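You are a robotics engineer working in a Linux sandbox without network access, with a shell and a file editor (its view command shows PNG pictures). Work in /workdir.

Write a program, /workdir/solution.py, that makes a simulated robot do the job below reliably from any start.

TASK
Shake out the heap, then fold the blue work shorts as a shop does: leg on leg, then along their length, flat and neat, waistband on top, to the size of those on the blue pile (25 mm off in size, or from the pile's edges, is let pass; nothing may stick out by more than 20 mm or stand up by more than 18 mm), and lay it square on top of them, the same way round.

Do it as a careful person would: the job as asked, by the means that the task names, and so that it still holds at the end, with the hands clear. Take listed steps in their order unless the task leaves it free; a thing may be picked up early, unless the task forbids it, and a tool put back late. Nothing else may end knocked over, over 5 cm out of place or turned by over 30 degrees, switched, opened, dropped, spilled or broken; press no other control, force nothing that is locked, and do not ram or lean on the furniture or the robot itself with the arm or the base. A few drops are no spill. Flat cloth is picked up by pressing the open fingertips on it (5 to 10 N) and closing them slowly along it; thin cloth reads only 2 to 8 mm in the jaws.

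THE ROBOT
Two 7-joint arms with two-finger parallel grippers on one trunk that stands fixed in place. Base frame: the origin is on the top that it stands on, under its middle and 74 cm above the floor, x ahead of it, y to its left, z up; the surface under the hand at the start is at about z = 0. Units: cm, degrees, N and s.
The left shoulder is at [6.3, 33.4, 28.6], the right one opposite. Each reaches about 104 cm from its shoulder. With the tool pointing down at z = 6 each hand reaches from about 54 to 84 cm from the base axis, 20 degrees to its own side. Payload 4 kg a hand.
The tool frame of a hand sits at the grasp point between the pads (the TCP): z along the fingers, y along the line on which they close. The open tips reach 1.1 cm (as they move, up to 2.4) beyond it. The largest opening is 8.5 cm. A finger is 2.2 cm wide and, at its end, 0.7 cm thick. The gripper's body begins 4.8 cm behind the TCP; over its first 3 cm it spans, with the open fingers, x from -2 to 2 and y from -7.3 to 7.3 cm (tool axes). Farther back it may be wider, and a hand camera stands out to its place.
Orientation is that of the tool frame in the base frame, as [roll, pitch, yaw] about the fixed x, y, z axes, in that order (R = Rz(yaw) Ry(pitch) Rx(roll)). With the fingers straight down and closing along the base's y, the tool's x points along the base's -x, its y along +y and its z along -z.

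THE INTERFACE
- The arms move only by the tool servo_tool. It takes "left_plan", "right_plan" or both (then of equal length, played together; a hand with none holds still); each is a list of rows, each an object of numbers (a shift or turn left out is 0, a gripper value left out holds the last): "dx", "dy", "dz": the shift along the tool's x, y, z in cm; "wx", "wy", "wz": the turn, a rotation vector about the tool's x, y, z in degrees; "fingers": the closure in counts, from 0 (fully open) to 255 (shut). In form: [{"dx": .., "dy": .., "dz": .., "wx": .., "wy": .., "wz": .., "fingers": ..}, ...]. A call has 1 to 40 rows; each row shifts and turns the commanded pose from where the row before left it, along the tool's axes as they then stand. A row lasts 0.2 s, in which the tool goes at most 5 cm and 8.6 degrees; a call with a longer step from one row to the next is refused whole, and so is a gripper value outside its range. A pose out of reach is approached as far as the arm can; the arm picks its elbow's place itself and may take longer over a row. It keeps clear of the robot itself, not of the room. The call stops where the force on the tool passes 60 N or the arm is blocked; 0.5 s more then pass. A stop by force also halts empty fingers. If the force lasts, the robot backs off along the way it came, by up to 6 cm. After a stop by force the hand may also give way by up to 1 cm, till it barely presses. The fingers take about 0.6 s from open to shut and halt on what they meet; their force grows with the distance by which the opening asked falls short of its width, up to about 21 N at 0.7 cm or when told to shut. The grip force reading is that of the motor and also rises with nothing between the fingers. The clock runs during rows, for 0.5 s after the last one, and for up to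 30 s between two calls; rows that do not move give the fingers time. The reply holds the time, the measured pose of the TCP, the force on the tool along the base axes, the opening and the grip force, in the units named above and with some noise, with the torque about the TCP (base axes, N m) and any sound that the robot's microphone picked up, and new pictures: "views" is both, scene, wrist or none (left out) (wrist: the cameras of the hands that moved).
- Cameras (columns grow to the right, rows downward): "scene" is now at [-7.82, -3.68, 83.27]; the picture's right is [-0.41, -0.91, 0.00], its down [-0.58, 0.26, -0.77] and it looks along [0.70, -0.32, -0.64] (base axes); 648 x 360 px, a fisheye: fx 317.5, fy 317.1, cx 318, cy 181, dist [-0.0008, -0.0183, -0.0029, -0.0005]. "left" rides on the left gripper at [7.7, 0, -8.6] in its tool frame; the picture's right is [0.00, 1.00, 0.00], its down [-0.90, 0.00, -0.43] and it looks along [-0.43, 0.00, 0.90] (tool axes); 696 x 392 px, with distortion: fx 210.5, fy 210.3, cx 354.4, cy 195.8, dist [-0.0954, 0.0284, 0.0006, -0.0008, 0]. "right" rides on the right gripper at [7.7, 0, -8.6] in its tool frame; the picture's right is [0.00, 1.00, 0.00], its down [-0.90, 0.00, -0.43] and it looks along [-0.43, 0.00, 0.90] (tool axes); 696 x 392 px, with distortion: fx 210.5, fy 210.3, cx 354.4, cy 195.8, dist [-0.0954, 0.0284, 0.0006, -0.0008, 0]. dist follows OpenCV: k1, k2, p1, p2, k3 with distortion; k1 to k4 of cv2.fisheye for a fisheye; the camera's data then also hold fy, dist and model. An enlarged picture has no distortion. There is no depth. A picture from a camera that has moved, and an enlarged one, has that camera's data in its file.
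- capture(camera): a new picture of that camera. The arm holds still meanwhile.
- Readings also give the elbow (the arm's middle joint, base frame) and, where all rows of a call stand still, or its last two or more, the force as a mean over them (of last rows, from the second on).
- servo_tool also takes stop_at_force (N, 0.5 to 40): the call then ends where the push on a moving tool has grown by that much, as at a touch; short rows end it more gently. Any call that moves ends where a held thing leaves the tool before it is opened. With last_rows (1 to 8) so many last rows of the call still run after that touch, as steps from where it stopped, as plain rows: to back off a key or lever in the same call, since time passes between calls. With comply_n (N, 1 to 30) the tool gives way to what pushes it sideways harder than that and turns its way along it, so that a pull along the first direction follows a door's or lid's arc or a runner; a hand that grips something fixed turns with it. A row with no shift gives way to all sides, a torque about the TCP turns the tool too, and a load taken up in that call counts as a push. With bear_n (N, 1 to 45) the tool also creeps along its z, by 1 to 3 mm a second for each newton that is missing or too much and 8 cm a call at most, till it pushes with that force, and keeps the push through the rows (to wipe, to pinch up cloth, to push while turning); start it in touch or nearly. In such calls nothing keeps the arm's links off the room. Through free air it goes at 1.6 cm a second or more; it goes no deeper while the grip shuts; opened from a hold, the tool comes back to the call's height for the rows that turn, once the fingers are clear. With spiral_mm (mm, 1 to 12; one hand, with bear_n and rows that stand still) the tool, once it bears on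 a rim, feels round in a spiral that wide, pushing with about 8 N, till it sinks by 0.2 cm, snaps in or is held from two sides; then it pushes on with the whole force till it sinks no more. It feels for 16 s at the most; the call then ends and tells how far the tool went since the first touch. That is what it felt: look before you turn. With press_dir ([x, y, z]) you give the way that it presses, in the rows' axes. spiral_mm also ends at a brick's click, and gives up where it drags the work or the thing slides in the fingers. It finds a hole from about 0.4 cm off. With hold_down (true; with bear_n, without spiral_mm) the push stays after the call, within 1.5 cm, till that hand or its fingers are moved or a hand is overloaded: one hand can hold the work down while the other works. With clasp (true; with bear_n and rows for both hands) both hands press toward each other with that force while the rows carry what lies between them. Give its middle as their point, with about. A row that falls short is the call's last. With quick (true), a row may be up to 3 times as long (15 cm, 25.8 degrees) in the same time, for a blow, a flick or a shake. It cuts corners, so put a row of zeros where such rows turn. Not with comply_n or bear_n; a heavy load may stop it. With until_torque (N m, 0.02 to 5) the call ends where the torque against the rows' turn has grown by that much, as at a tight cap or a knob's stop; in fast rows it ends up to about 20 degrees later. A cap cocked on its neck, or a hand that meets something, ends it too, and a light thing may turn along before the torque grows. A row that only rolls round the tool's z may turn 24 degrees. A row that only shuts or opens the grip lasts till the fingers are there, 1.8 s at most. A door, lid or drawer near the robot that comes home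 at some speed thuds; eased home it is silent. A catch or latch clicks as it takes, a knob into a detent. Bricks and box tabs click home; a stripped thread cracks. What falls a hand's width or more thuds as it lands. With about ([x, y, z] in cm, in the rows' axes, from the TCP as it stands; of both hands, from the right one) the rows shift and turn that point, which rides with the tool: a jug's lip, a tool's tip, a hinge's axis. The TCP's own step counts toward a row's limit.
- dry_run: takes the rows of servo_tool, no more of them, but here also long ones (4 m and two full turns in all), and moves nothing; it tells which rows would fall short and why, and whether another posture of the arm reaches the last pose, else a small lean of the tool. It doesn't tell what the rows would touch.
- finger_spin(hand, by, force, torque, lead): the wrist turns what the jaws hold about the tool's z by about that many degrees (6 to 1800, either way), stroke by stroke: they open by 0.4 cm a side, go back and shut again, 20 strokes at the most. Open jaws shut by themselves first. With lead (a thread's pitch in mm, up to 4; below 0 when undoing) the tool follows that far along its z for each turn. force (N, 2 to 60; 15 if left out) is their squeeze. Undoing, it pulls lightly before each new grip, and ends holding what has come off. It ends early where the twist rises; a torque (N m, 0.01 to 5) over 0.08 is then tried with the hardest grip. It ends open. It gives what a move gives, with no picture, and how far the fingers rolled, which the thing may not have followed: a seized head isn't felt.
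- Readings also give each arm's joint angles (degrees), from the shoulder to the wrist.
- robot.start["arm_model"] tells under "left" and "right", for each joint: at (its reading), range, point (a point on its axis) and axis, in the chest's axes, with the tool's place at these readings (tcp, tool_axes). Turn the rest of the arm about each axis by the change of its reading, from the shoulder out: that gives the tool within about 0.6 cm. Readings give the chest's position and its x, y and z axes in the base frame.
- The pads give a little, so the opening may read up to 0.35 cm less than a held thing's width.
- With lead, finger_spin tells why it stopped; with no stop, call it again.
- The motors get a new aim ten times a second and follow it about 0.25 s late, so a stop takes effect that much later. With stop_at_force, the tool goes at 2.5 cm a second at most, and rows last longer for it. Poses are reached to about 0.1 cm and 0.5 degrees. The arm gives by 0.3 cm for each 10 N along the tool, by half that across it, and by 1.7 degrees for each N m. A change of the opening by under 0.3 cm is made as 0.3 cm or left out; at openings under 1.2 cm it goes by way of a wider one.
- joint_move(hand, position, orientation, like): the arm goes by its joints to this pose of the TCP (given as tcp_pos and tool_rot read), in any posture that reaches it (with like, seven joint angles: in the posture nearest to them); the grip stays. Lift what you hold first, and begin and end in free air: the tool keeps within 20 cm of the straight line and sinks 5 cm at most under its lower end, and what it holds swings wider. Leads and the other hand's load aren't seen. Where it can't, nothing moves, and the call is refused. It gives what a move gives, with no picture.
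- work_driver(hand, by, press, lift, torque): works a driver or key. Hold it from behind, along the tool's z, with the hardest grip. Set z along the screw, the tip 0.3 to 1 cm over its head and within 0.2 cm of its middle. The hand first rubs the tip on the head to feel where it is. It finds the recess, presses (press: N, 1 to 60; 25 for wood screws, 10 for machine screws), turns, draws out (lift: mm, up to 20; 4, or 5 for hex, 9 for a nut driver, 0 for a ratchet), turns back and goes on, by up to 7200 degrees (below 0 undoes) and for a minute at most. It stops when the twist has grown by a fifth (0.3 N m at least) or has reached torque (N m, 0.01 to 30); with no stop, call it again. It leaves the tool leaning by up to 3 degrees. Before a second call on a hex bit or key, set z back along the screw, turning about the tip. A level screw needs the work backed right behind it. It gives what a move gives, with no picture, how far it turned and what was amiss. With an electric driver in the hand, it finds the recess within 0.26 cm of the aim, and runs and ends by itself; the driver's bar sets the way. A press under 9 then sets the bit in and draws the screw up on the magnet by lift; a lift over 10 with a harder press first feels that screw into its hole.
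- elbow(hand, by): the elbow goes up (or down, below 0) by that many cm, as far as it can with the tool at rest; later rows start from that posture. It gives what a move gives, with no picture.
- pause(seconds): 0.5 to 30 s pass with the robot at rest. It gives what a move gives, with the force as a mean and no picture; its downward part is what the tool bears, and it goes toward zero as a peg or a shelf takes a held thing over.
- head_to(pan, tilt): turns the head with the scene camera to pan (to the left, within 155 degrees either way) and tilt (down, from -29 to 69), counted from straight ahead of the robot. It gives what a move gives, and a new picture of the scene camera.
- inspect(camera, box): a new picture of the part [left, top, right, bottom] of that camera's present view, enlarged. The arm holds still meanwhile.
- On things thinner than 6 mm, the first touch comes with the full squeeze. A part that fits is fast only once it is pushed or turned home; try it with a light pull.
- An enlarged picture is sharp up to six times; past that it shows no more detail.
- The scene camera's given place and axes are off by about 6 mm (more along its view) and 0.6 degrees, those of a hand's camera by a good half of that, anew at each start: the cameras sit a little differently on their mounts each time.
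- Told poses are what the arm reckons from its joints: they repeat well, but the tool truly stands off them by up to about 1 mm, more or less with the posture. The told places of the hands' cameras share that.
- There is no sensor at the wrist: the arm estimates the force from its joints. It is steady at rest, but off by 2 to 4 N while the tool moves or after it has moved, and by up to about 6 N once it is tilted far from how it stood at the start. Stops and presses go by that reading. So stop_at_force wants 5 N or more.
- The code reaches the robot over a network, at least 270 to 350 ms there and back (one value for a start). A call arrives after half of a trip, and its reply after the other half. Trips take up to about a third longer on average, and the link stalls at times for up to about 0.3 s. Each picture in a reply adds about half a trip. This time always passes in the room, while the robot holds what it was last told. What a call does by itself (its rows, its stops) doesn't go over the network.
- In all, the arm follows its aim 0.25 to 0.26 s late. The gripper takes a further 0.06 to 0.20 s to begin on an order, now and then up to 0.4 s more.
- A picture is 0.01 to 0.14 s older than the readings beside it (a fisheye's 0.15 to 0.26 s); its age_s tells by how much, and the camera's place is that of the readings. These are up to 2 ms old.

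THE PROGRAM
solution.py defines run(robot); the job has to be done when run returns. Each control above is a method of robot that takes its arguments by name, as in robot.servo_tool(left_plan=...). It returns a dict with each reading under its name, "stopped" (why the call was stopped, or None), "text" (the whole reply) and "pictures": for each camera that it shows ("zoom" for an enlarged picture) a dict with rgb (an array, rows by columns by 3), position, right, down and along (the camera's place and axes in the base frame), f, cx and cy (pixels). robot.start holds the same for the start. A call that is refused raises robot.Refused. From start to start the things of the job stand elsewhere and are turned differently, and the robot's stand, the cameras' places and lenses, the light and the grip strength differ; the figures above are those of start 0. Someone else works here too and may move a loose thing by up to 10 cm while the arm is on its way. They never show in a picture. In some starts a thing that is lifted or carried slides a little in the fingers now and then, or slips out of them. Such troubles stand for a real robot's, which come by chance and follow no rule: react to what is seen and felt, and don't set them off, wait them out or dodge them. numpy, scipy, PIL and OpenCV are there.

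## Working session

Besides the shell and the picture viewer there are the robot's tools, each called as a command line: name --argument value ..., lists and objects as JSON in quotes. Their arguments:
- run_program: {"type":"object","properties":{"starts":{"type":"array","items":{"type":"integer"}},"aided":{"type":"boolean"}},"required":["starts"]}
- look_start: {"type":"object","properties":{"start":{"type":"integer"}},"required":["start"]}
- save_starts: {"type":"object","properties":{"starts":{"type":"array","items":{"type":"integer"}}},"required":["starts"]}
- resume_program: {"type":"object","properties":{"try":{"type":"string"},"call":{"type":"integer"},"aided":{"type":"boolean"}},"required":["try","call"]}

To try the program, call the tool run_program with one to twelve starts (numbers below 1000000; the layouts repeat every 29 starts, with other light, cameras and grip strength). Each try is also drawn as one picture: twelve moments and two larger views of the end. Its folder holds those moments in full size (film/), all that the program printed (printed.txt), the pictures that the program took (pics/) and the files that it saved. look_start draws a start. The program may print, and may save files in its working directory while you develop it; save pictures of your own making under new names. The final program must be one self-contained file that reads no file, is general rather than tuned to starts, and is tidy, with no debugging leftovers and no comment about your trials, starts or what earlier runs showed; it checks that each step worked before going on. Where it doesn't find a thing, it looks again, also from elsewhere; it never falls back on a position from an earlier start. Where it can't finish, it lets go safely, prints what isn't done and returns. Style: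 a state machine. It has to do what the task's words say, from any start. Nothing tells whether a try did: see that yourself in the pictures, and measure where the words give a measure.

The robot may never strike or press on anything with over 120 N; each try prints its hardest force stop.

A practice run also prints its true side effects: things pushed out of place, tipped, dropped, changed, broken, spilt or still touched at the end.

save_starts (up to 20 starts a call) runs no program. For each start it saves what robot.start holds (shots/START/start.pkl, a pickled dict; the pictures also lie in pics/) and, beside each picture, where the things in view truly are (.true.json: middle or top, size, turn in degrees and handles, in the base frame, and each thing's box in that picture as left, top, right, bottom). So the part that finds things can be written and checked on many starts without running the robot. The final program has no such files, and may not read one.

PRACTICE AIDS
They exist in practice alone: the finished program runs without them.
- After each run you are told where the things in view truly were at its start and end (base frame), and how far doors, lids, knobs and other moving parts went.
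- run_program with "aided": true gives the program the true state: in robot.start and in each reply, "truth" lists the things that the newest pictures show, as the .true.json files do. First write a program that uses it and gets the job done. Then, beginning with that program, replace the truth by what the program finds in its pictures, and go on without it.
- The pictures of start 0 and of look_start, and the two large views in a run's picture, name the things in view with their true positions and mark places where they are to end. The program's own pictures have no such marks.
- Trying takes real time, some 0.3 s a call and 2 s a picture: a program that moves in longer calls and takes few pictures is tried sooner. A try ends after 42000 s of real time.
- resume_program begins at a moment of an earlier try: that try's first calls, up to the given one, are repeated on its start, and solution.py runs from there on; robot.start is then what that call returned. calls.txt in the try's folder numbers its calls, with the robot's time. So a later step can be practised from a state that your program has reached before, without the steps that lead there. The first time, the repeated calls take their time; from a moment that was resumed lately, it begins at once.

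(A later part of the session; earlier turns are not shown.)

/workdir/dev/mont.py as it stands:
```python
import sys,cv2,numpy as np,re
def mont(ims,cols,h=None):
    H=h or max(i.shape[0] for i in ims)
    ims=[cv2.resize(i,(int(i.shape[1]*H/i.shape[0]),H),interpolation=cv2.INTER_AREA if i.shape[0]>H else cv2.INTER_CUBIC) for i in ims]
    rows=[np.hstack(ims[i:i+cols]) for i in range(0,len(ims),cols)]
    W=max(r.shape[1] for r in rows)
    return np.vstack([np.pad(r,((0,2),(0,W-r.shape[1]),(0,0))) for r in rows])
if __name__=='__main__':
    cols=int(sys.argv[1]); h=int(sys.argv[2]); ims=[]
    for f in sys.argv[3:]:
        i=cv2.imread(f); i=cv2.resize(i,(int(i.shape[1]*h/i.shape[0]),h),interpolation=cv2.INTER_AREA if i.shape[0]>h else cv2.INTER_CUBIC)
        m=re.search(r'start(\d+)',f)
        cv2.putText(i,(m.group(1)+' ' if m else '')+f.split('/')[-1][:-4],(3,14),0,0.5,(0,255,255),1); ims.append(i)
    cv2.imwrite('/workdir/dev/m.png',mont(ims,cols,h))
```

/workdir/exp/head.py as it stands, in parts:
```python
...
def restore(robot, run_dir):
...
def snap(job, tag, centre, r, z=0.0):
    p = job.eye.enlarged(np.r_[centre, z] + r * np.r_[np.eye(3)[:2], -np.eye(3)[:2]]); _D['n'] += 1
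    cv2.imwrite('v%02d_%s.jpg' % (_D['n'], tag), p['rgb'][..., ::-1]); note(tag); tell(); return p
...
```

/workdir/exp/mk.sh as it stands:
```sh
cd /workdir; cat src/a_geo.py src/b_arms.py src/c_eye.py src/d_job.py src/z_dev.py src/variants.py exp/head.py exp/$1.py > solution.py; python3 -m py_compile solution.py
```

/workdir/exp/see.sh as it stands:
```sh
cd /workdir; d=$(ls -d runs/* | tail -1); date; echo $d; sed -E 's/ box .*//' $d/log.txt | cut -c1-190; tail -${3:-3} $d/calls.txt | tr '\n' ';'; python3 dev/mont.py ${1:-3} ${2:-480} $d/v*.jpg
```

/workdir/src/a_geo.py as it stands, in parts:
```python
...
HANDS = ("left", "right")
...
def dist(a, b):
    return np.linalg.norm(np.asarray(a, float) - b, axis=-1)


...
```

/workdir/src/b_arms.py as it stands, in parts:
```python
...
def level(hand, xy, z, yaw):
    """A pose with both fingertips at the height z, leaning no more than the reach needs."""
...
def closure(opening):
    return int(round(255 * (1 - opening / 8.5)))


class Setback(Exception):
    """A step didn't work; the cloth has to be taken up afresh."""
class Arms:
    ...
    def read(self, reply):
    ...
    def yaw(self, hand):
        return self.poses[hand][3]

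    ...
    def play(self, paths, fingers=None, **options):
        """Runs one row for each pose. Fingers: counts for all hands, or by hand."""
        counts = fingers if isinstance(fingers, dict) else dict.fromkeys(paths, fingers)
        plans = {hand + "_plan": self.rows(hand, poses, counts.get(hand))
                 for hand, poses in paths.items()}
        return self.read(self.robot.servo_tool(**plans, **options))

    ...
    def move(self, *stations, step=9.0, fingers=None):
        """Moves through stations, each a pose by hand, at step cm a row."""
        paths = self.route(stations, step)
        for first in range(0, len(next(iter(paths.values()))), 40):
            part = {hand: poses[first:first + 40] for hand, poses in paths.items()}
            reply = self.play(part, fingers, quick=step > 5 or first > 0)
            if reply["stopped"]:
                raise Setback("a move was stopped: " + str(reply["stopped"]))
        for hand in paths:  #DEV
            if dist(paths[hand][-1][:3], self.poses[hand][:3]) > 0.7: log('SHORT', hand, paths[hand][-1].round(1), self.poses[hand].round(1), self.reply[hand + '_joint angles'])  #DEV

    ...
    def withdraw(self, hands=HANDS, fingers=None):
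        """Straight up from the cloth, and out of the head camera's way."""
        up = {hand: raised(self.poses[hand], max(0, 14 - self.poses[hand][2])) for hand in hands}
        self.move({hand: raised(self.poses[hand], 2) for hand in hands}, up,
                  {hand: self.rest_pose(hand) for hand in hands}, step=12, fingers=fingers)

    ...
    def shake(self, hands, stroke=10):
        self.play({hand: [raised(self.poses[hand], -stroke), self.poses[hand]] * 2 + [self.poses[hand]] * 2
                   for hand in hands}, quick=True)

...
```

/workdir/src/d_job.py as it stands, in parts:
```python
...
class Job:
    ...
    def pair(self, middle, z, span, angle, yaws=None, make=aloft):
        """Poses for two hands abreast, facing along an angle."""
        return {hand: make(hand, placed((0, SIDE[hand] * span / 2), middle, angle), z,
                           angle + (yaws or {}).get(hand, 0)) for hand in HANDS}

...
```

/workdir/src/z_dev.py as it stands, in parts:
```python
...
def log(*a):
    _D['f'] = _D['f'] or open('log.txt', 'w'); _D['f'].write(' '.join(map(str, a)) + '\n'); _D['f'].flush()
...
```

View /workdir/dev/m.png

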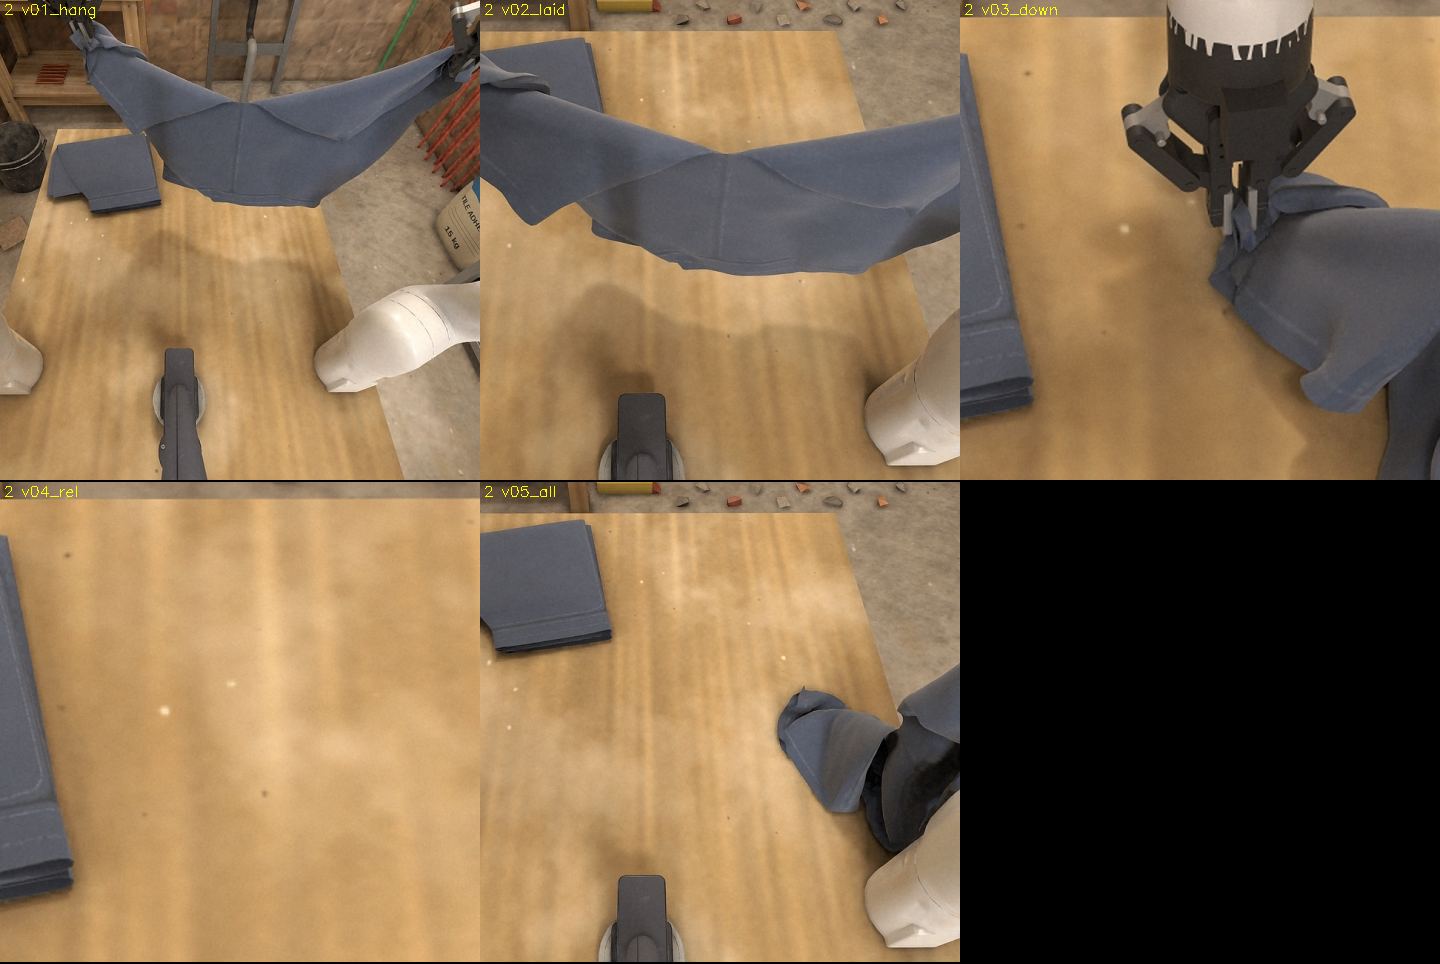

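```bash
cd /workdir; python3 - <<'E'
p='src/b_arms.py'; s=open(p).read()
s=s.replace("""            if dist(paths[hand][-1][:3], self.poses[hand][:3]) > 0.7: log(""","""            if dist(paths[hand][-1][:3], self.poses[hand][:3]) > 5: log(reply['text'][:400]); raise Setback('the %s arm fell short' % hand)  #DEV
            if dist(paths[hand][-1][:3], self.poses[hand][:3]) > 0.7: log(""")
open(p,'w').write(s)
E
cat > exp/x3.py <<'E'
def exp(robot):
    job = restore(robot, '/workdir/runs/013_start2'); arms = job.arms; eye = job.eye
    P = lambda c, z, f, sp=51: job.pair(np.array(c, float), z, sp, f)
    arms.move(P((58, -24), 50, -42), step=8); arms.shake(HANDS, 7)
    arms.move(P((60, -26), 43, -42), P((53, -18), 36, -48), P((44, 0), 17, -65), P((43, 11), 9, -72), step=6)
    snap(job, 'laid', (48, -8), 38)
    xy = arms.xy('right') + [-0.5, 2]
    arms.move({'right': level('right', xy, 0.9, arms.yaw('right'))}, step=4)
    snap(job, 'down', xy, 14)
    arms.play({'right': [arms.poses['right']] * 3}, closure(5))
    arms.withdraw(['right'])
    snap(job, 'rel', xy, 14)
    snap(job, 'all', (48, -8), 38)
E
sh exp/mk.sh x3
```

```text
(no output)
```

resume_program --try "013_start2" --call 33 --aided true

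```text
start 2: the program ran to its end; ended at 114 s after 10 calls; force stops 0; side effects: work shorts is still touched; picture: runs/016_start2/film.png
truly, at the start (base frame, cm): blue work shorts middle [60.0, -19.2, 3.2], its own corners (two of the hem, then the upper outer ends) [[54.3, -16.6, 0.1], [58.9, -26.7, 0.1], [57.1, -28.9, 2.6], [50.1, -17.3, 0.5]], the middle of its top edge [61.2, -27.7, 4.5], 19% lying open; folded blue work shorts middle [57.2, 22.9, 2.4], turned 102.0 degrees; folded blue work shorts middle [58.9, 22.6, 0.8], turned 100.0 degrees
truly, at the end (base frame, cm): blue work shorts middle [48.8, -3.1, 1.8], its own corners (two of the hem, then the upper outer ends) [[67.4, 19.4, 9.4], [18.9, 6.8, 0.2], [38.4, -29.9, 0.6], [73.1, -15.6, 1.1]], the middle of its top edge [56.9, -23.2, 0.2], 65% lying open; folded blue work shorts middle [57.2, 22.9, 2.4], turned 102.0 degrees; folded blue work shorts middle [58.9, 22.6, 0.8], turned 100.0 degrees
```

```bash
cd /workdir; sh exp/see.sh 4 450
```

```text
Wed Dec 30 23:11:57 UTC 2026
runs/016_start2
laid t 103.7 cpu 158 | l [67.5, 18.9, 9.1, -72.2, -0.1, 0.2] F[-1, -1, -1] w0.43 | r [18.9, 3.1, 8.9, -72.2, 0.0, 0.2] F[0, -1, -1] w0.43
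   T [[67.4, 19.4, 9.4], [18.8, 3.6, 8.8], [38.4, -29.9, 0.6], [73.1, -15.6, 1.1]] neck [56.9, -23.2, 0.2] top 12.4 open 0.62
down t 105.7 cpu 182 | l [67.5, 18.9, 9.1, -72.1, -0.1, 0.2] F[-1, -1, -1] w0.43 | r [18.4, 5.2, 1.0, -72.1, 0.0, -0.1] F[-1, -1, 1] w0.43
   T [[67.4, 19.4, 9.5], [18.4, 5.6, 0.9], [38.4, -29.9, 0.6], [73.1, -15.6, 1.1]] neck [56.9, -23.2, 0.2] top 11.5 open 0.63
rel t 112.8 cpu 244 | l [67.5, 18.9, 9.1, -72.1, -0.1, 0.2] F[-1, -1, -1] w0.43 | r [33.8, -49.9, 33.2, -0.1, -0.1, 0.1] F[-2, 0, -1] w5.05
   T [[67.4, 19.4, 9.4], [18.9, 6.8, 0.2], [38.4, -29.9, 0.6], [73.1, -15.6, 1.1]] neck [56.9, -23.2, 0.2] top 11.5 open 0.65
all t 112.8 cpu 248 | l [67.5, 18.9, 9.1, -72.1, -0.1, 0.2] F[-1, -1, -1] w0.43 | r [33.8, -49.9, 33.2, -0.1, -0.1, 0.1] F[-2, 0, -1] w5.05
   T [[67.4, 19.4, 9.4], [18.9, 6.8, 0.2], [38.4, -29.9, 0.6], [73.1, -15.6, 1.1]] neck [56.9, -23.2, 0.2] top 11.5 open 0.65
41 112.8 s servo_tool;42 113.1 s inspect;43 113.6 s inspect;
```

View /workdir/dev/m.png

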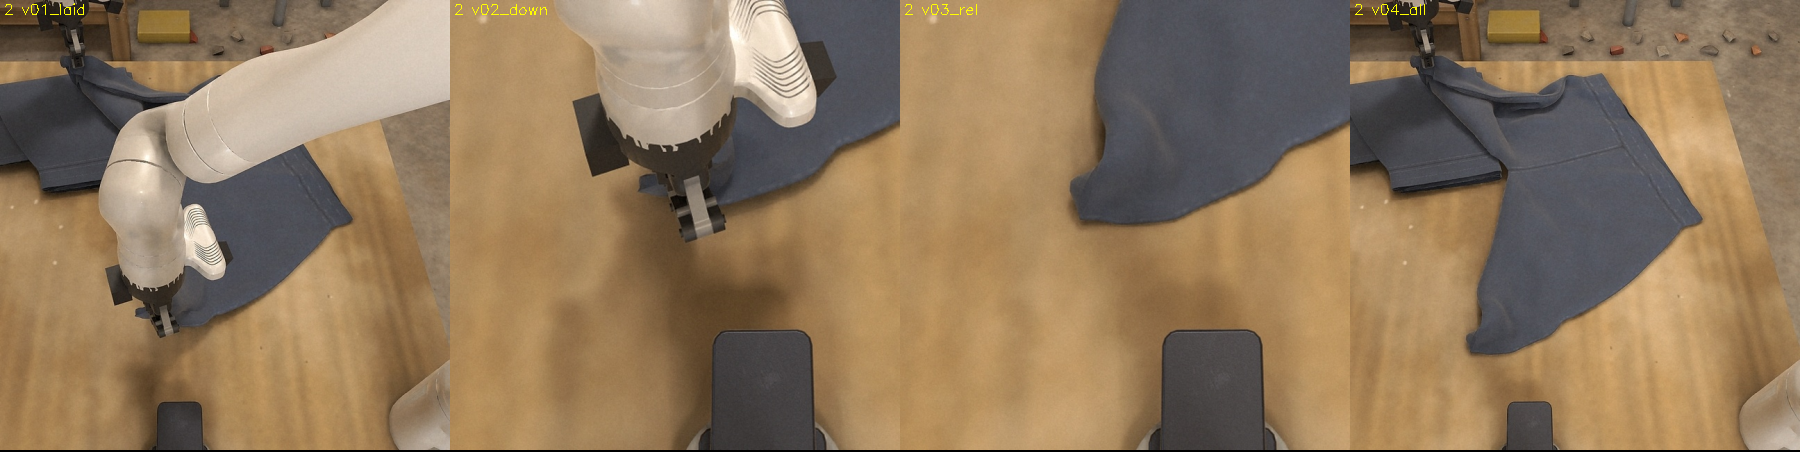

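```bash
cd /workdir; ls; ls src exp dev runs; wc -l src/*.py exp/*.py; cat exp/head.py; cat exp/x3.py; cat exp/mk.sh exp/see.sh
```

```text
__pycache__
dev
exp
pics
runs
shots
solution.py
src
start0
dev:
__pycache__
build.sh
c.py
cam.py
e1.py
e2.py
e3.py
e4.py
e5.py
grid.py
k.py
lib.py
lib0.py
list.py
m.png
mock.py
mont.py
piles.pkl
scenes0.png
scenes1.png
scenes2.png
see.py
t2.py
t3.py
t4.py
t5.py
t6.py
t7.py
tables.pkl
td.png
td.py

exp:
head.py
mk.sh
see.sh
x1.py
x2.py
x3.py

runs:
002_start1
004_start1
005_start1
006_start1
007_start1
007_start13
007_start2
008_start1
008_start13
008_start14
008_start17
008_start2
008_start3
008_start4
008_start6
009_start1
009_start13
009_start14
009_start17
009_start2
009_start3
009_start4
009_start6
010_start0
010_start12
010_start19
010_start20
010_start22
010_start25
010_start9
011_start14
012_start0
012_start11
012_start12
012_start13
012_start15
012_start19
012_start20
012_start24
012_start25
012_start28
012_start4
012_start9
013_start1
013_start12
013_start13
013_start14
013_start15
013_start2
013_start20
013_start24
013_start3
013_start4
013_start6
013_start7
014_start2
015_start2
016_start2

src:
a_geo.py
b_arms.py
c_eye.py
d_job.py
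variants.py
z_dev.py
  306 src/a_geo.py
  236 src/b_arms.py
  120 src/c_eye.py
  375 src/d_job.py
    4 src/variants.py
   57 src/z_dev.py
   35 exp/head.py
   11 exp/x1.py
   17 exp/x2.py
   13 exp/x3.py
 1174 total

# ---- experiment harness
import pickle, sys
sys.path.insert(0, '/workdir/dev'); import cam
def restore(robot, run_dir):
    job = Job(robot); _D['job'] = job; eye = job.eye
    f = run_dir + '/eye.pkl'
    if not os.path.exists(f):
        txt = open(run_dir + '/log.txt').read().split('\n')
        eye.error = np.array([l for l in txt if l.startswith('calib')][0].split('[')[1].strip(']').split(), float)
        eye.wide = cam.load(run_dir + '/pics/014_scene.png')
        pic = corrected(eye.wide, eye.error); wood, eye.tone = tones(pic)
        hidden = View(pic, eye.tone, [], 0).hidden
        eye.table = filled(find_table(pic, wood, hidden)); eye.open_table = depth(eye.table & ~hidden)
        v = View(pic, eye.tone, [], PILE_TOP)
        eye.set_pile(*find_pile(pic, sum(eye.on_table(v.cloth, 150)) > 0, v.hidden)[1:])
        pickle.dump({k: x for k, x in vars(eye).items() if k not in ('robot', 'arms')}, open(f, 'wb'))
    vars(eye).update(pickle.load(open(f, 'rb')))
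    return job
def snap(job, tag, centre, r, z=0.0):
    p = job.eye.enlarged(np.r_[centre, z] + r * np.r_[np.eye(3)[:2], -np.eye(3)[:2]]); _D['n'] += 1
    cv2.imwrite('v%02d_%s.jpg' % (_D['n'], tag), p['rgb'][..., ::-1]); note(tag); tell(); return p
def corner(i): return np.array(_D['truth']['own_corners'][i][:2])
def _run(robot): exp(robot)
def find_corner(mask, way, near=None, within=16):
    apex = farthest(mask, way, near, within)
    for _ in range(2):
        inward = unit(GRID[mask & (dist(GRID, apex) < 6)].mean(0) - apex)
        apex = farthest(mask, -inward, apex, 4)
    return apex, bearing(inward)
def near_yaw(hand, xy, yaw):
    out = bearing(xy - shoulder(hand)[:2]); return out + wrap(yaw - out, 180)
def wrist(job, hand, tag):
    p = job.robot.capture(camera=hand)['pictures'][hand]; _D['n'] += 1
    cv2.imwrite('v%02d_%s.jpg' % (_D['n'], tag), p['rgb'][..., ::-1])
def exp(robot):
    job = restore(robot, '/workdir/runs/013_start2'); arms = job.arms; eye = job.eye
    P = lambda c, z, f, sp=51: job.pair(np.array(c, float), z, sp, f)
    arms.move(P((58, -24), 50, -42), step=8); arms.shake(HANDS, 7)
    arms.move(P((60, -26), 43, -42), P((53, -18), 36, -48), P((44, 0), 17, -65), P((43, 11), 9, -72), step=6)
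    snap(job, 'laid', (48, -8), 38)
    xy = arms.xy('right') + [-0.5, 2]
    arms.move({'right': level('right', xy, 0.9, arms.yaw('right'))}, step=4)
    snap(job, 'down', xy, 14)
    arms.play({'right': [arms.poses['right']] * 3}, closure(5))
    arms.withdraw(['right'])
    snap(job, 'rel', xy, 14)
    snap(job, 'all', (48, -8), 38)
cd /workdir; cat src/a_geo.py src/b_arms.py src/c_eye.py src/d_job.py src/z_dev.py src/variants.py exp/head.py exp/$1.py > solution.py; python3 -m py_compile solution.py
cd /workdir; d=$(ls -d runs/* | tail -1); date; echo $d; sed -E 's/ box .*//' $d/log.txt | cut -c1-190; tail -${3:-3} $d/calls.txt | tr '\n' ';'; python3 dev/mont.py ${1:-3} ${2:-480} $d/v*.jpg
```

```bash
cd /workdir; cat src/a_geo.py src/b_arms.py
```

```text
"""Shake out a pair of shorts, fold them twice and lay them on the pile.

Units are cm and degrees, in the robot's base frame.
"""
import cv2
import numpy as np
from scipy.ndimage import binary_fill_holes, map_coordinates
from scipy.optimize import least_squares
from scipy.spatial.transform import Rotation

HANDS = ("left", "right")
SIDE = {"left": 1, "right": -1}
OTHER = {"left": "right", "right": "left"}

# Outline of a folded pair: first axis from the middle fold to the side seam,
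# second axis from the cross fold to the waistband.
FOLDED = np.array([(-15.5, -12.4), (11.2, -12.7), (13.4, 6.5), (5.7, 6.7),
                   (3.7, 9.7), (3.7, 13.8), (-15.1, 14.0)])
PILE_TOP = 3.2
TIP = 2.4           # the shut fingertips reach this far beyond the tool point


# ---------------------------------------------------------------- geometry

def unit(v):
    v = np.asarray(v, float)
    return v / (np.linalg.norm(v) + 1e-12)


def dist(a, b):
    return np.linalg.norm(np.asarray(a, float) - b, axis=-1)


def heading(angle):
    return np.array([np.cos(np.radians(angle)), np.sin(np.radians(angle))])


def bearing(v):
    return float(np.degrees(np.arctan2(v[1], v[0])))


def wrap(angle, period=360):
    return (angle + period / 2) % period - period / 2


def left_of(v):
    return np.array([-v[1], v[0]])


def placed(shape, origin, angle):
    """Points of a shape whose first axis is laid along the given angle."""
    shape = np.asarray(shape, float)
    return (np.asarray(origin) + shape[..., :1] * heading(angle)
            + shape[..., 1:] * heading(angle + 90))


def local(points, origin, angle):
    """The inverse of placed()."""
    d = np.asarray(points, float) - origin
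    return np.stack([d @ heading(angle), d @ heading(angle + 90)], -1)


def lifted(points, z):
    points = np.asarray(points, float)
    return np.concatenate([points, np.full(points.shape[:-1] + (1,), float(z))], -1)


def outline(polygon, spacing=0.5):
    """Evenly spaced points round a polygon."""
    ends = zip(polygon, np.roll(polygon, -1, 0))
    return np.vstack([np.linspace(a, b, max(1, int(dist(a, b) / spacing)), endpoint=False)
                      for a, b in ends])


# ---------------------------------------------------------------- plan grid

RES = 0.25
CORNER = np.array([105.0, 95.0])
GRID = np.stack(np.meshgrid(CORNER[0] - RES * np.arange(440),
                            CORNER[1] - RES * np.arange(760), indexing="ij"), -1)


def cell(points):
    """Column and row of points in the plan grid."""
    return ((CORNER - np.asarray(points, float)) / RES)[..., ::-1]


def value_at(field, points):
    c = cell(points).reshape(-1, 2)
    values = map_coordinates(field, [c[:, 1], c[:, 0]], order=1, mode="nearest")
    return values.reshape(np.shape(points)[:-1])


def disc(radius):
    size = 2 * int(round(radius / RES)) + 1
    return cv2.getStructuringElement(cv2.MORPH_ELLIPSE, (size, size))


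def depth(mask):
    """Signed distance to a mask's border, positive inside."""
    inside = cv2.distanceTransform(mask.astype("u1"), cv2.DIST_L2, 5)
    outside = cv2.distanceTransform((~mask).astype("u1"), cv2.DIST_L2, 5)
    return RES * np.clip(np.where(mask, inside - 0.5, 0.5 - outside), -999, 999)


def grown(mask, by):
    return depth(mask) > -by


def opened(mask, radius):
    return cv2.morphologyEx(mask.astype("u1"), cv2.MORPH_OPEN, disc(radius)) > 0


def filled(polygon):
    mask = np.zeros(GRID.shape[:2], "u1")
    cv2.fillPoly(mask, [np.round(cell(polygon) * 8).astype("i4")], 1, shift=3)
    return mask > 0


def area(mask):
    return mask.sum() * RES ** 2


def blobs(mask, least):
    """The connected parts of a mask with at least that area, largest first."""
    _, labels, stats, _ = cv2.connectedComponentsWithStats(mask.astype("u1"))
    order = 1 + np.argsort(-stats[1:, 4])
    return [labels == i for i in order if stats[i, 4] * RES ** 2 >= least]


# ---------------------------------------------------------------- pictures

def project(picture, points):
    """Pixels of points in a picture, and which of them lie inside it."""
    d = np.asarray(points, float) - picture["position"]
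    x, y, z = (d @ np.asarray(picture[axis]) for axis in ("right", "down", "along"))
    k = picture.get("dist")
    if k is not None and picture.get("model") == "fisheye":
        r = np.hypot(x, y) + 1e-9
        t = np.arctan2(r, z)
        gain = t * np.polyval([k[3], k[2], k[1], k[0], 1], t * t) / r
        u, v, seen = x * gain, y * gain, t < 1.1
    else:
        seen = z > 0.5
        u, v = x / np.maximum(z, 0.5), y / np.maximum(z, 0.5)
        if k is not None:
            r2 = u * u + v * v
            seen = seen & (r2 < 5)
            gain = np.polyval([k[4], k[1], k[0], 1], r2)
            u, v = (u * gain + 2 * k[2] * u * v + k[3] * (r2 + 2 * u * u),
                    v * gain + 2 * k[3] * u * v + k[2] * (r2 + 2 * v * v))
    u = u * picture["f"] + picture["cx"]
    v = v * picture.get("fy", picture["f"]) + picture["cy"]
    rows, columns = picture["rgb"].shape[:2]
    seen = seen & (u >= 0) & (u <= columns - 1) & (v >= 0) & (v <= rows - 1)
    return np.stack([u, v], -1), seen


def sample(picture, image, points):
    """An image's values where its picture shows a 2-d array of points."""
    pixels, seen = project(picture, points)
    pixels = np.where(seen[..., None], pixels, -9).astype("f4")
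    return cv2.remap(image, pixels[..., 0], pixels[..., 1], cv2.INTER_LINEAR), seen


def blueness(picture, blur=1.0):
    rgb = cv2.GaussianBlur(picture["rgb"].astype("f4"), (0, 0), blur)
    return (rgb[..., 2] - rgb[..., 0]) / (rgb.sum(-1) + 15)


def plan_blueness(picture, z):
    return sample(picture, blueness(picture), lifted(GRID, z))


def cast(picture, points, z):
    """Where the camera's rays through points meet the level z."""
    eye = np.asarray(picture["position"], float)
    d = np.asarray(points, float) - eye
    return eye[:2] + d[..., :2] * ((z - eye[2]) / np.minimum(d[..., 2:], -1.0))


def corrected(picture, error):
    """A picture with its camera moved by a shift and a turn in its own axes."""
    axes = np.array([picture[axis] for axis in ("right", "down", "along")], float).T
    right, down, along = (axes @ Rotation.from_rotvec(error[3:], degrees=True).as_matrix()).T
    return dict(picture, position=picture["position"] + axes @ error[:3],
                right=right, down=down, along=along)


def find_pads(picture, tcp, axes):
    """A point on the shut jaws and the point where the picture seems to show it.

    The mark is the pair of light pads between the dark fingers.
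    """
    step = 0.05
    face = np.sign(axes[:, 0] @ (picture["position"] - tcp))
    origin = tcp + TIP * axes[:, 2] + 1.1 * face * axes[:, 0]
    z, y = np.meshgrid(np.arange(-4.2, -0.9, step), np.arange(-1.15, 1.16, step), indexing="ij")
    mark = ((z > -3.6) & (abs(y) > 0.07) & (abs(y) < 0.58)).astype("f4")
    z, y = np.meshgrid(np.arange(-7.2, 2.1, step), np.arange(-4.15, 4.16, step), indexing="ij")
    points = origin + z[..., None] * axes[:, 2] + y[..., None] * axes[:, 1]
    grey, _ = sample(picture, picture["rgb"].astype("f4").mean(-1), points)
    match = cv2.matchTemplate(grey, cv2.GaussianBlur(mark, (0, 0), 1.2), cv2.TM_CCOEFF_NORMED)
    _, best, _, (column, row) = cv2.minMaxLoc(match)
    if best < 0.8:
        return None
    return origin, origin + (row * step - 3) * axes[:, 2] + (column * step - 3) * axes[:, 1]


def camera_error(view, sightings):
    """The mounting error that explains where the pads were seen."""
    def misfit(error):
        moved = corrected(view, error)
        off = [project(moved, true)[0] - project(view, seen)[0] for true, seen in sightings]
        return np.r_[np.ravel(off) / 0.3, error / [0.6, 0.6, 1.2, 0.6, 0.6, 0.6]]
    return least_squares(misfit, np.zeros(6), loss="soft_l1", f_scale=3, diff_step=None).x


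def tones(picture):
    """The blueness of the table's wood and of the cloth."""
    blue, seen = plan_blueness(picture, 0)
    wood = float(np.percentile(blue[seen & (dist(GRID, (26, 0)) < 12)], 40))
    near = seen & (GRID[..., 0] > 18) & (dist(GRID, (0, 0)) < 90)
    cloth = opened(near & (blue > wood + 0.17) & (blue < wood + 0.33), 5)
    return wood, float(np.percentile(blue[cloth], 60)) if cloth.any() else wood + 0.23


def find_table(picture, wood, hidden):
    """The corners of the table top: the rectangle best lined by steps from wood to dark."""
    blue, seen = plan_blueness(picture, 0)
    red = cv2.GaussianBlur(picture["rgb"][..., 0].astype("f4"), (0, 0), 0.7)
    light = sample(picture, np.log(red + 10), lifted(GRID, 0))[0]
    layers = np.dstack([light, blue, seen & ~hidden]).astype("f4")
    along, across = np.arange(-20, 115.0), np.arange(-95, 96.0)
    lattice = np.stack(np.meshgrid(along, across, indexing="ij"), -1)
    fits = []
    for angle in np.arange(-70, 70.1, 1):
        where = cell(placed(lattice, (0, 0), angle)).astype("f4")
        turned = cv2.remap(layers, where, None, cv2.INTER_LINEAR)

        def edge(way, axis):
            inner, outer = np.roll(turned, way, axis), np.roll(turned, -way, axis)
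            step = np.clip((inner[..., 0] - outer[..., 0]) / 0.25, 0, 1)
            counts = (inner[..., 1] < wood + 0.06) & (np.roll(outer, -way, axis)[..., 1] < wood + 0.17)
            return (step * counts - 0.2) * inner[..., 2] * outer[..., 2]

        lefts = np.where(across > 10, edge(1, 1).cumsum(0), -99)
        rights = np.where(across < -10, edge(-1, 1).cumsum(0), -99)
        fronts = edge(1, 0).cumsum(1)
        rows, left, right = np.arange(len(along)), lefts.argmax(1), rights.argmax(1)
        score = lefts[rows, left] + rights[rows, right] + fronts[rows, left] - fronts[rows, right]
        far = np.where(along > 45, score, -99).argmax()
        fits.append((score[far], angle, along[far], across[left[far]], across[right[far]]))
    _, angle, far, left, right = max(fits)
    return placed([(-20, right), (far, right), (far, left), (-20, left)], (0, 0), angle)


def fit_outline(shape, mask, hidden, guesses, foot=None):
    """The (misfit, origin, angle) of a shape whose border best follows a mask's.

    The misfit is the share of the area in which the two differ. For a thick
    thing, foot tells where the picture shows the lower end of its sides.
    """
    field, blind = depth(mask), depth(hidden)
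    rim = outline(shape)

    def offsets(x):
        points = placed(rim, x[:2], x[2])
        off = value_at(field, points)
        if foot is not None:
            off = np.minimum(off, value_at(field, foot(points)))
        return np.where(value_at(blind, points) > -1, 0.3, off)

    def misfit(x):
        return area((filled(placed(shape, x[:2], x[2])) ^ mask) & ~hidden) / max(area(mask), 1)

    fits = [least_squares(offsets, guess, loss="cauchy", f_scale=0.5, max_nfev=25).x
            for guess in sorted(guesses, key=misfit)[:5]]
    best = min(fits, key=misfit)
    return misfit(best), best[:2], wrap(best[2])


def find_pile(picture, cloth, hidden):
    """The (misfit, centre, angle) of the pile, from the cloth seen at its top's level."""
    def foot(points):
        return cast(picture, lifted(points, PILE_TOP / 2), PILE_TOP)

    fits = []
    for part in blobs(cloth, 250):
        part = binary_fill_holes(part)
        middle = GRID[part].mean(0)
        guesses = [np.r_[middle - placed((-2.5, -1), (0, 0), a), a] for a in range(0, 360, 10)]
        fits.append(fit_outline(FOLDED, part, hidden, guesses, foot))
    return min(fits, key=lambda fit: fit[0], default=None)


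def shadow(picture, limbs, z):
    """What limbs (end, end, radius) hide of the level z in a picture."""
    eye = np.asarray(picture["position"], float)
    rays = lifted(GRID[::2, ::2], z) - eye
    rays /= np.linalg.norm(rays, axis=-1, keepdims=True)
    hidden = np.zeros(rays.shape[:2], bool)
    for a, b, radius in limbs:
        for point in np.linspace(a, b, 2 + int(dist(a, b) / 4)) - eye:
            hidden |= rays @ point > np.sqrt(max(point @ point - radius ** 2, 0))
    return hidden.repeat(2, 0).repeat(2, 1)


# ---------------------------------------------------------------- arms
#
# A pose is [x, y, z, yaw, lean_x, lean_y]: the place of the shut fingertips, the
# side on which the hand's camera stands, and where the fingers point off the plumb.

UPPER_ARM, FOREARM, HAND = 42.1, 31.4, 33.4
DOWN = np.diag([1.0, -1.0, -1.0])


def shoulder(hand):
    return np.array([6.0, 33.0 * SIDE[hand], 28.6])


def tool_axes(pose):
    lean = Rotation.from_rotvec([pose[5], -pose[4], 0], degrees=True)
    return (lean * Rotation.from_euler("z", pose[3], degrees=True)).as_matrix() @ DOWN


def strain(hand, tip, leans):
    """How far the arm is from being at ease with its tips there, for each lean."""
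    size = np.linalg.norm(leans, axis=-1, keepdims=True) + 1e-9
    axis = np.concatenate([np.sin(np.radians(size)) * leans / size, -np.cos(np.radians(size))], -1)
    wrist = tip - HAND * axis - shoulder(hand)
    span, out = np.linalg.norm(wrist, axis=-1), np.linalg.norm(wrist[..., :2], axis=-1)
    cosine = (FOREARM ** 2 + span ** 2 - UPPER_ARM ** 2) / (2 * FOREARM * span)
    slope = np.arctan2(wrist[..., 2], out) - np.arccos(np.clip(cosine, -1, 1))
    along = (np.cos(slope) * (wrist[..., :2] * axis[..., :2]).sum(-1) / out
             + np.sin(slope) * axis[..., 2])
    bend = np.degrees(np.arccos(np.clip(along, -1, 1)))
    return np.maximum.reduce([0 * span, span - 70.5, 32 - span, 15 - out, (bend - 106) / 2])


def eased(hand, pose, way=None):
    """The pose with the least added lean, along a given way or else the arm's, that is at ease."""
    pose = np.array(pose, float)
    if way is None:
        way = unit(pose[:2] - shoulder(hand)[:2])
    amounts = np.arange(-60, 101.0)
    leans = pose[4:] + amounts[:, None] * way
    pose[4:] = leans[np.argmin(100 * strain(hand, pose[:3], leans) + abs(amounts))]
    return pose


def aloft(hand, xy, z, yaw):
    return eased(hand, np.r_[xy, z, yaw, 0, 0])


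def level(hand, xy, z, yaw):
    """A pose with both fingertips at the height z, leaning no more than the reach needs."""
    pose = eased(hand, np.r_[xy, z, yaw, 0, 0], heading(yaw))
    if np.hypot(*pose[4:]) > 50:
        pose = aloft(hand, xy, z, yaw)
    pose[2] += 1.1 * np.sin(np.radians(np.hypot(*pose[4:])))
    return pose


def raised(pose, by):
    return pose + [0, 0, by, 0, 0, 0]


def shifted(pose, by):
    return pose + np.r_[by, 0, 0, 0, 0]


def closure(opening):
    return int(round(255 * (1 - opening / 8.5)))


class Setback(Exception):
    """A step didn't work; the cloth has to be taken up afresh."""


class Arms:
    """The two arms, moved along poses."""

    def __init__(self, robot):
        self.robot = robot
        self.poses = {}
        self.read(robot.start)

    def read(self, reply):
        self.reply = reply
        for hand in HANDS:
            axes = self.axes(hand)
            tip = self.tcp(hand) + TIP * axes[:, 2]
            lean = np.degrees(np.arccos(np.clip(-axes[2, 2], -1, 1))) * unit(axes[:2, 2])
            yaw = bearing((tool_axes([0, 0, 0, 0, *lean]) @ DOWN).T @ axes[:, 0])
            out = bearing(tip - shoulder(hand))
            self.poses[hand] = np.r_[tip, out + wrap(yaw - out), lean]
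        return reply

    def tcp(self, hand):
        return np.array(self.reply[hand + "_tcp_pos"], float)

    def axes(self, hand):
        return Rotation.from_euler("xyz", self.reply[hand + "_tool_rot"], degrees=True).as_matrix()

    def xy(self, hand):
        return self.poses[hand][:2]

    def yaw(self, hand):
        return self.poses[hand][3]

    def width(self, hand):
        return self.reply[hand + "_width"]

    def holds(self, hand):
        return 0.12 < self.width(hand) < 3.2

    def span(self):
        return float(dist(self.poses["left"][:3], self.poses["right"][:3]))

    def limbs(self, hands=HANDS):
        """The arms as rods (end, end, radius)."""
        rods = []
        for hand in hands:
            top, elbow = shoulder(hand), np.array(self.reply[hand + "_elbow"], float)
            tcp, axes = self.tcp(hand), self.axes(hand)
            wrist, palm = tcp - 31 * axes[:, 2], tcp - 9 * axes[:, 2]
            rods += [(top * [1, 1, 0], top, 6), (top, elbow, 7), (elbow, wrist, 6),
                     (wrist, palm, 5.5), (palm, palm + 7 * axes[:, 0], 4), (palm, tcp, 3)]
        return rods

    def rows(self, hand, poses, fingers):
        place, axes, rows = self.tcp(hand), self.axes(hand), []
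        for i, pose in enumerate(poses):
            to_axes = tool_axes(pose)
            to_place = pose[:3] - TIP * to_axes[:, 2]
            turn = Rotation.from_matrix(axes.T @ to_axes).as_rotvec(degrees=True)
            row = dict(zip(("dx", "dy", "dz", "wx", "wy", "wz"),
                           map(float, np.r_[axes.T @ (to_place - place), turn])))
            if fingers is not None:
                counts = np.atleast_1d(fingers)
                row["fingers"] = int(counts[min(i, len(counts) - 1)])
            rows.append(row)
            place, axes = to_place, to_axes
        return rows

    def play(self, paths, fingers=None, **options):
        """Runs one row for each pose. Fingers: counts for all hands, or by hand."""
        counts = fingers if isinstance(fingers, dict) else dict.fromkeys(paths, fingers)
        plans = {hand + "_plan": self.rows(hand, poses, counts.get(hand))
                 for hand, poses in paths.items()}
        return self.read(self.robot.servo_tool(**plans, **options))

    def route(self, stations, step):
        """Poses, one for each row, that lead the hands together through the stations."""
        turn = 7.5 if step < 5 else min(2.2 * step, 22)
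        here = {hand: self.poses[hand] for station in stations for hand in station}
        paths = {hand: [] for hand in here}
        for station in stations:
            goal = {hand: np.asarray(station.get(hand, here[hand]), float) for hand in here}
            ts = np.linspace(0, 1, 41)
            fine = {hand: np.array([here[hand] + t * (goal[hand] - here[hand]) for t in ts])
                    for hand in here}
            for hand in here:
                fine[hand][1:-1] = [eased(hand, pose) if pose[2] > 6 else pose
                                    for pose in fine[hand][1:-1]]
            moves = np.array([np.diff(poses, axis=0) for poses in fine.values()])
            turns = np.linalg.norm(moves[..., 3:], axis=-1)
            shifts = np.linalg.norm(moves[..., :3], axis=-1) + TIP * np.radians(turns)
            clock = np.r_[0, np.cumsum(np.maximum(shifts / step, turns / turn).max(0) + 1e-6)]
            ticks = np.linspace(0, clock[-1], int(np.ceil(clock[-1])) + 1)[1:]
            for hand in here:
                paths[hand] += list(np.stack([np.interp(ticks, clock, c) for c in fine[hand].T], -1))
            here = goal
        return paths

    def move(self, *stations, step=9.0, fingers=None):
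        """Moves through stations, each a pose by hand, at step cm a row."""
        paths = self.route(stations, step)
        for first in range(0, len(next(iter(paths.values()))), 40):
            part = {hand: poses[first:first + 40] for hand, poses in paths.items()}
            reply = self.play(part, fingers, quick=step > 5 or first > 0)
            if reply["stopped"]:
                raise Setback("a move was stopped: " + str(reply["stopped"]))
        for hand in paths:  #DEV
            if dist(paths[hand][-1][:3], self.poses[hand][:3]) > 5: log(reply['text'][:400]); raise Setback('the %s arm fell short' % hand)  #DEV
            if dist(paths[hand][-1][:3], self.poses[hand][:3]) > 0.7: log('SHORT', hand, paths[hand][-1].round(1), self.poses[hand].round(1), self.reply[hand + '_joint angles'])  #DEV

    def rest_pose(self, hand):
        return np.array([34.0, 50.0 * SIDE[hand], 33, 0, 0, 0])

    def home(self):
        """Both arms to their rest, elbows up and wrists unwound."""
        for hand in HANDS:
            pose = self.rest_pose(hand)
            axes, out = tool_axes(pose), bearing(pose[:3] - shoulder(hand))
            self.read(self.robot.joint_move(
                hand=hand, position=(pose[:3] - TIP * axes[:, 2]).tolist(),
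                orientation=Rotation.from_matrix(axes).as_euler("xyz", degrees=True).tolist(),
                like=[-SIDE[hand] * out, 10, 0, 95, 0, 75, SIDE[hand] * out]))

    def withdraw(self, hands=HANDS, fingers=None):
        """Straight up from the cloth, and out of the head camera's way."""
        up = {hand: raised(self.poses[hand], max(0, 14 - self.poses[hand][2])) for hand in hands}
        self.move({hand: raised(self.poses[hand], 2) for hand in hands}, up,
                  {hand: self.rest_pose(hand) for hand in hands}, step=12, fingers=fingers)

    def pinch(self, grips, opening, over=0.0, force=7, via=()):
        """Presses the open tips on the cloth at (place, yaw) by hand, and closes them along it."""
        low = {hand: level(hand, xy, over + 0.5, yaw) for hand, (xy, yaw) in grips.items()}
        start = {hand: raised(self.poses[hand], max(0, 12 - self.poses[hand][2])) for hand in low}
        self.move(*via, start, {hand: raised(pose, 11) for hand, pose in low.items()},
                  {hand: raised(pose, 2.5) for hand, pose in low.items()}, low, low,
                  fingers=dict.fromkeys(low, closure(opening)))
        self.gather(low, opening, force)

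    def gather(self, hands, opening, force=7):
        counts = np.r_[[closure(opening)] * 4, np.linspace(closure(opening), 255, 7)[1:]]
        self.play({hand: [self.poses[hand]] * len(counts) for hand in hands}, counts,
                  bear_n=force)
        note('pinch')  #DEV

    def unpinch(self, slides, opening, force=4):
        """The reverse of a pinch: presses lightly and opens, each hand sliding as told."""
        shares = np.r_[0, 0, 0, np.linspace(0, 1, 5)[1:], 1]
        counts = np.r_[255, 255, 255, np.linspace(closure(1.0), closure(opening), 5)[1:], closure(opening)]
        self.play({hand: [shifted(self.poses[hand], share * slide) for share in shares]
                   for hand, slide in slides.items()}, counts, bear_n=force)
        note('unpinch')  #DEV

    def shake(self, hands, stroke=10):
        self.play({hand: [raised(self.poses[hand], -stroke), self.poses[hand]] * 2 + [self.poses[hand]] * 2
                   for hand in hands}, quick=True)

    def stretch(self, most):
        """Draws the hands apart till the cloth is taut, and tells their distance."""
        way = unit(self.xy("left") - self.xy("right")) * max(most - self.span(), 1) / 2
        rows = int(np.ceil(np.linalg.norm(way) / 1.0))
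        self.play({hand: [shifted(self.poses[hand], SIDE[hand] * way * (i + 1) / rows) for i in range(rows)]
                   for hand in HANDS}, stop_at_force=6)
        note('taut %.1f' % self.span())  #DEV
        return self.span()
```

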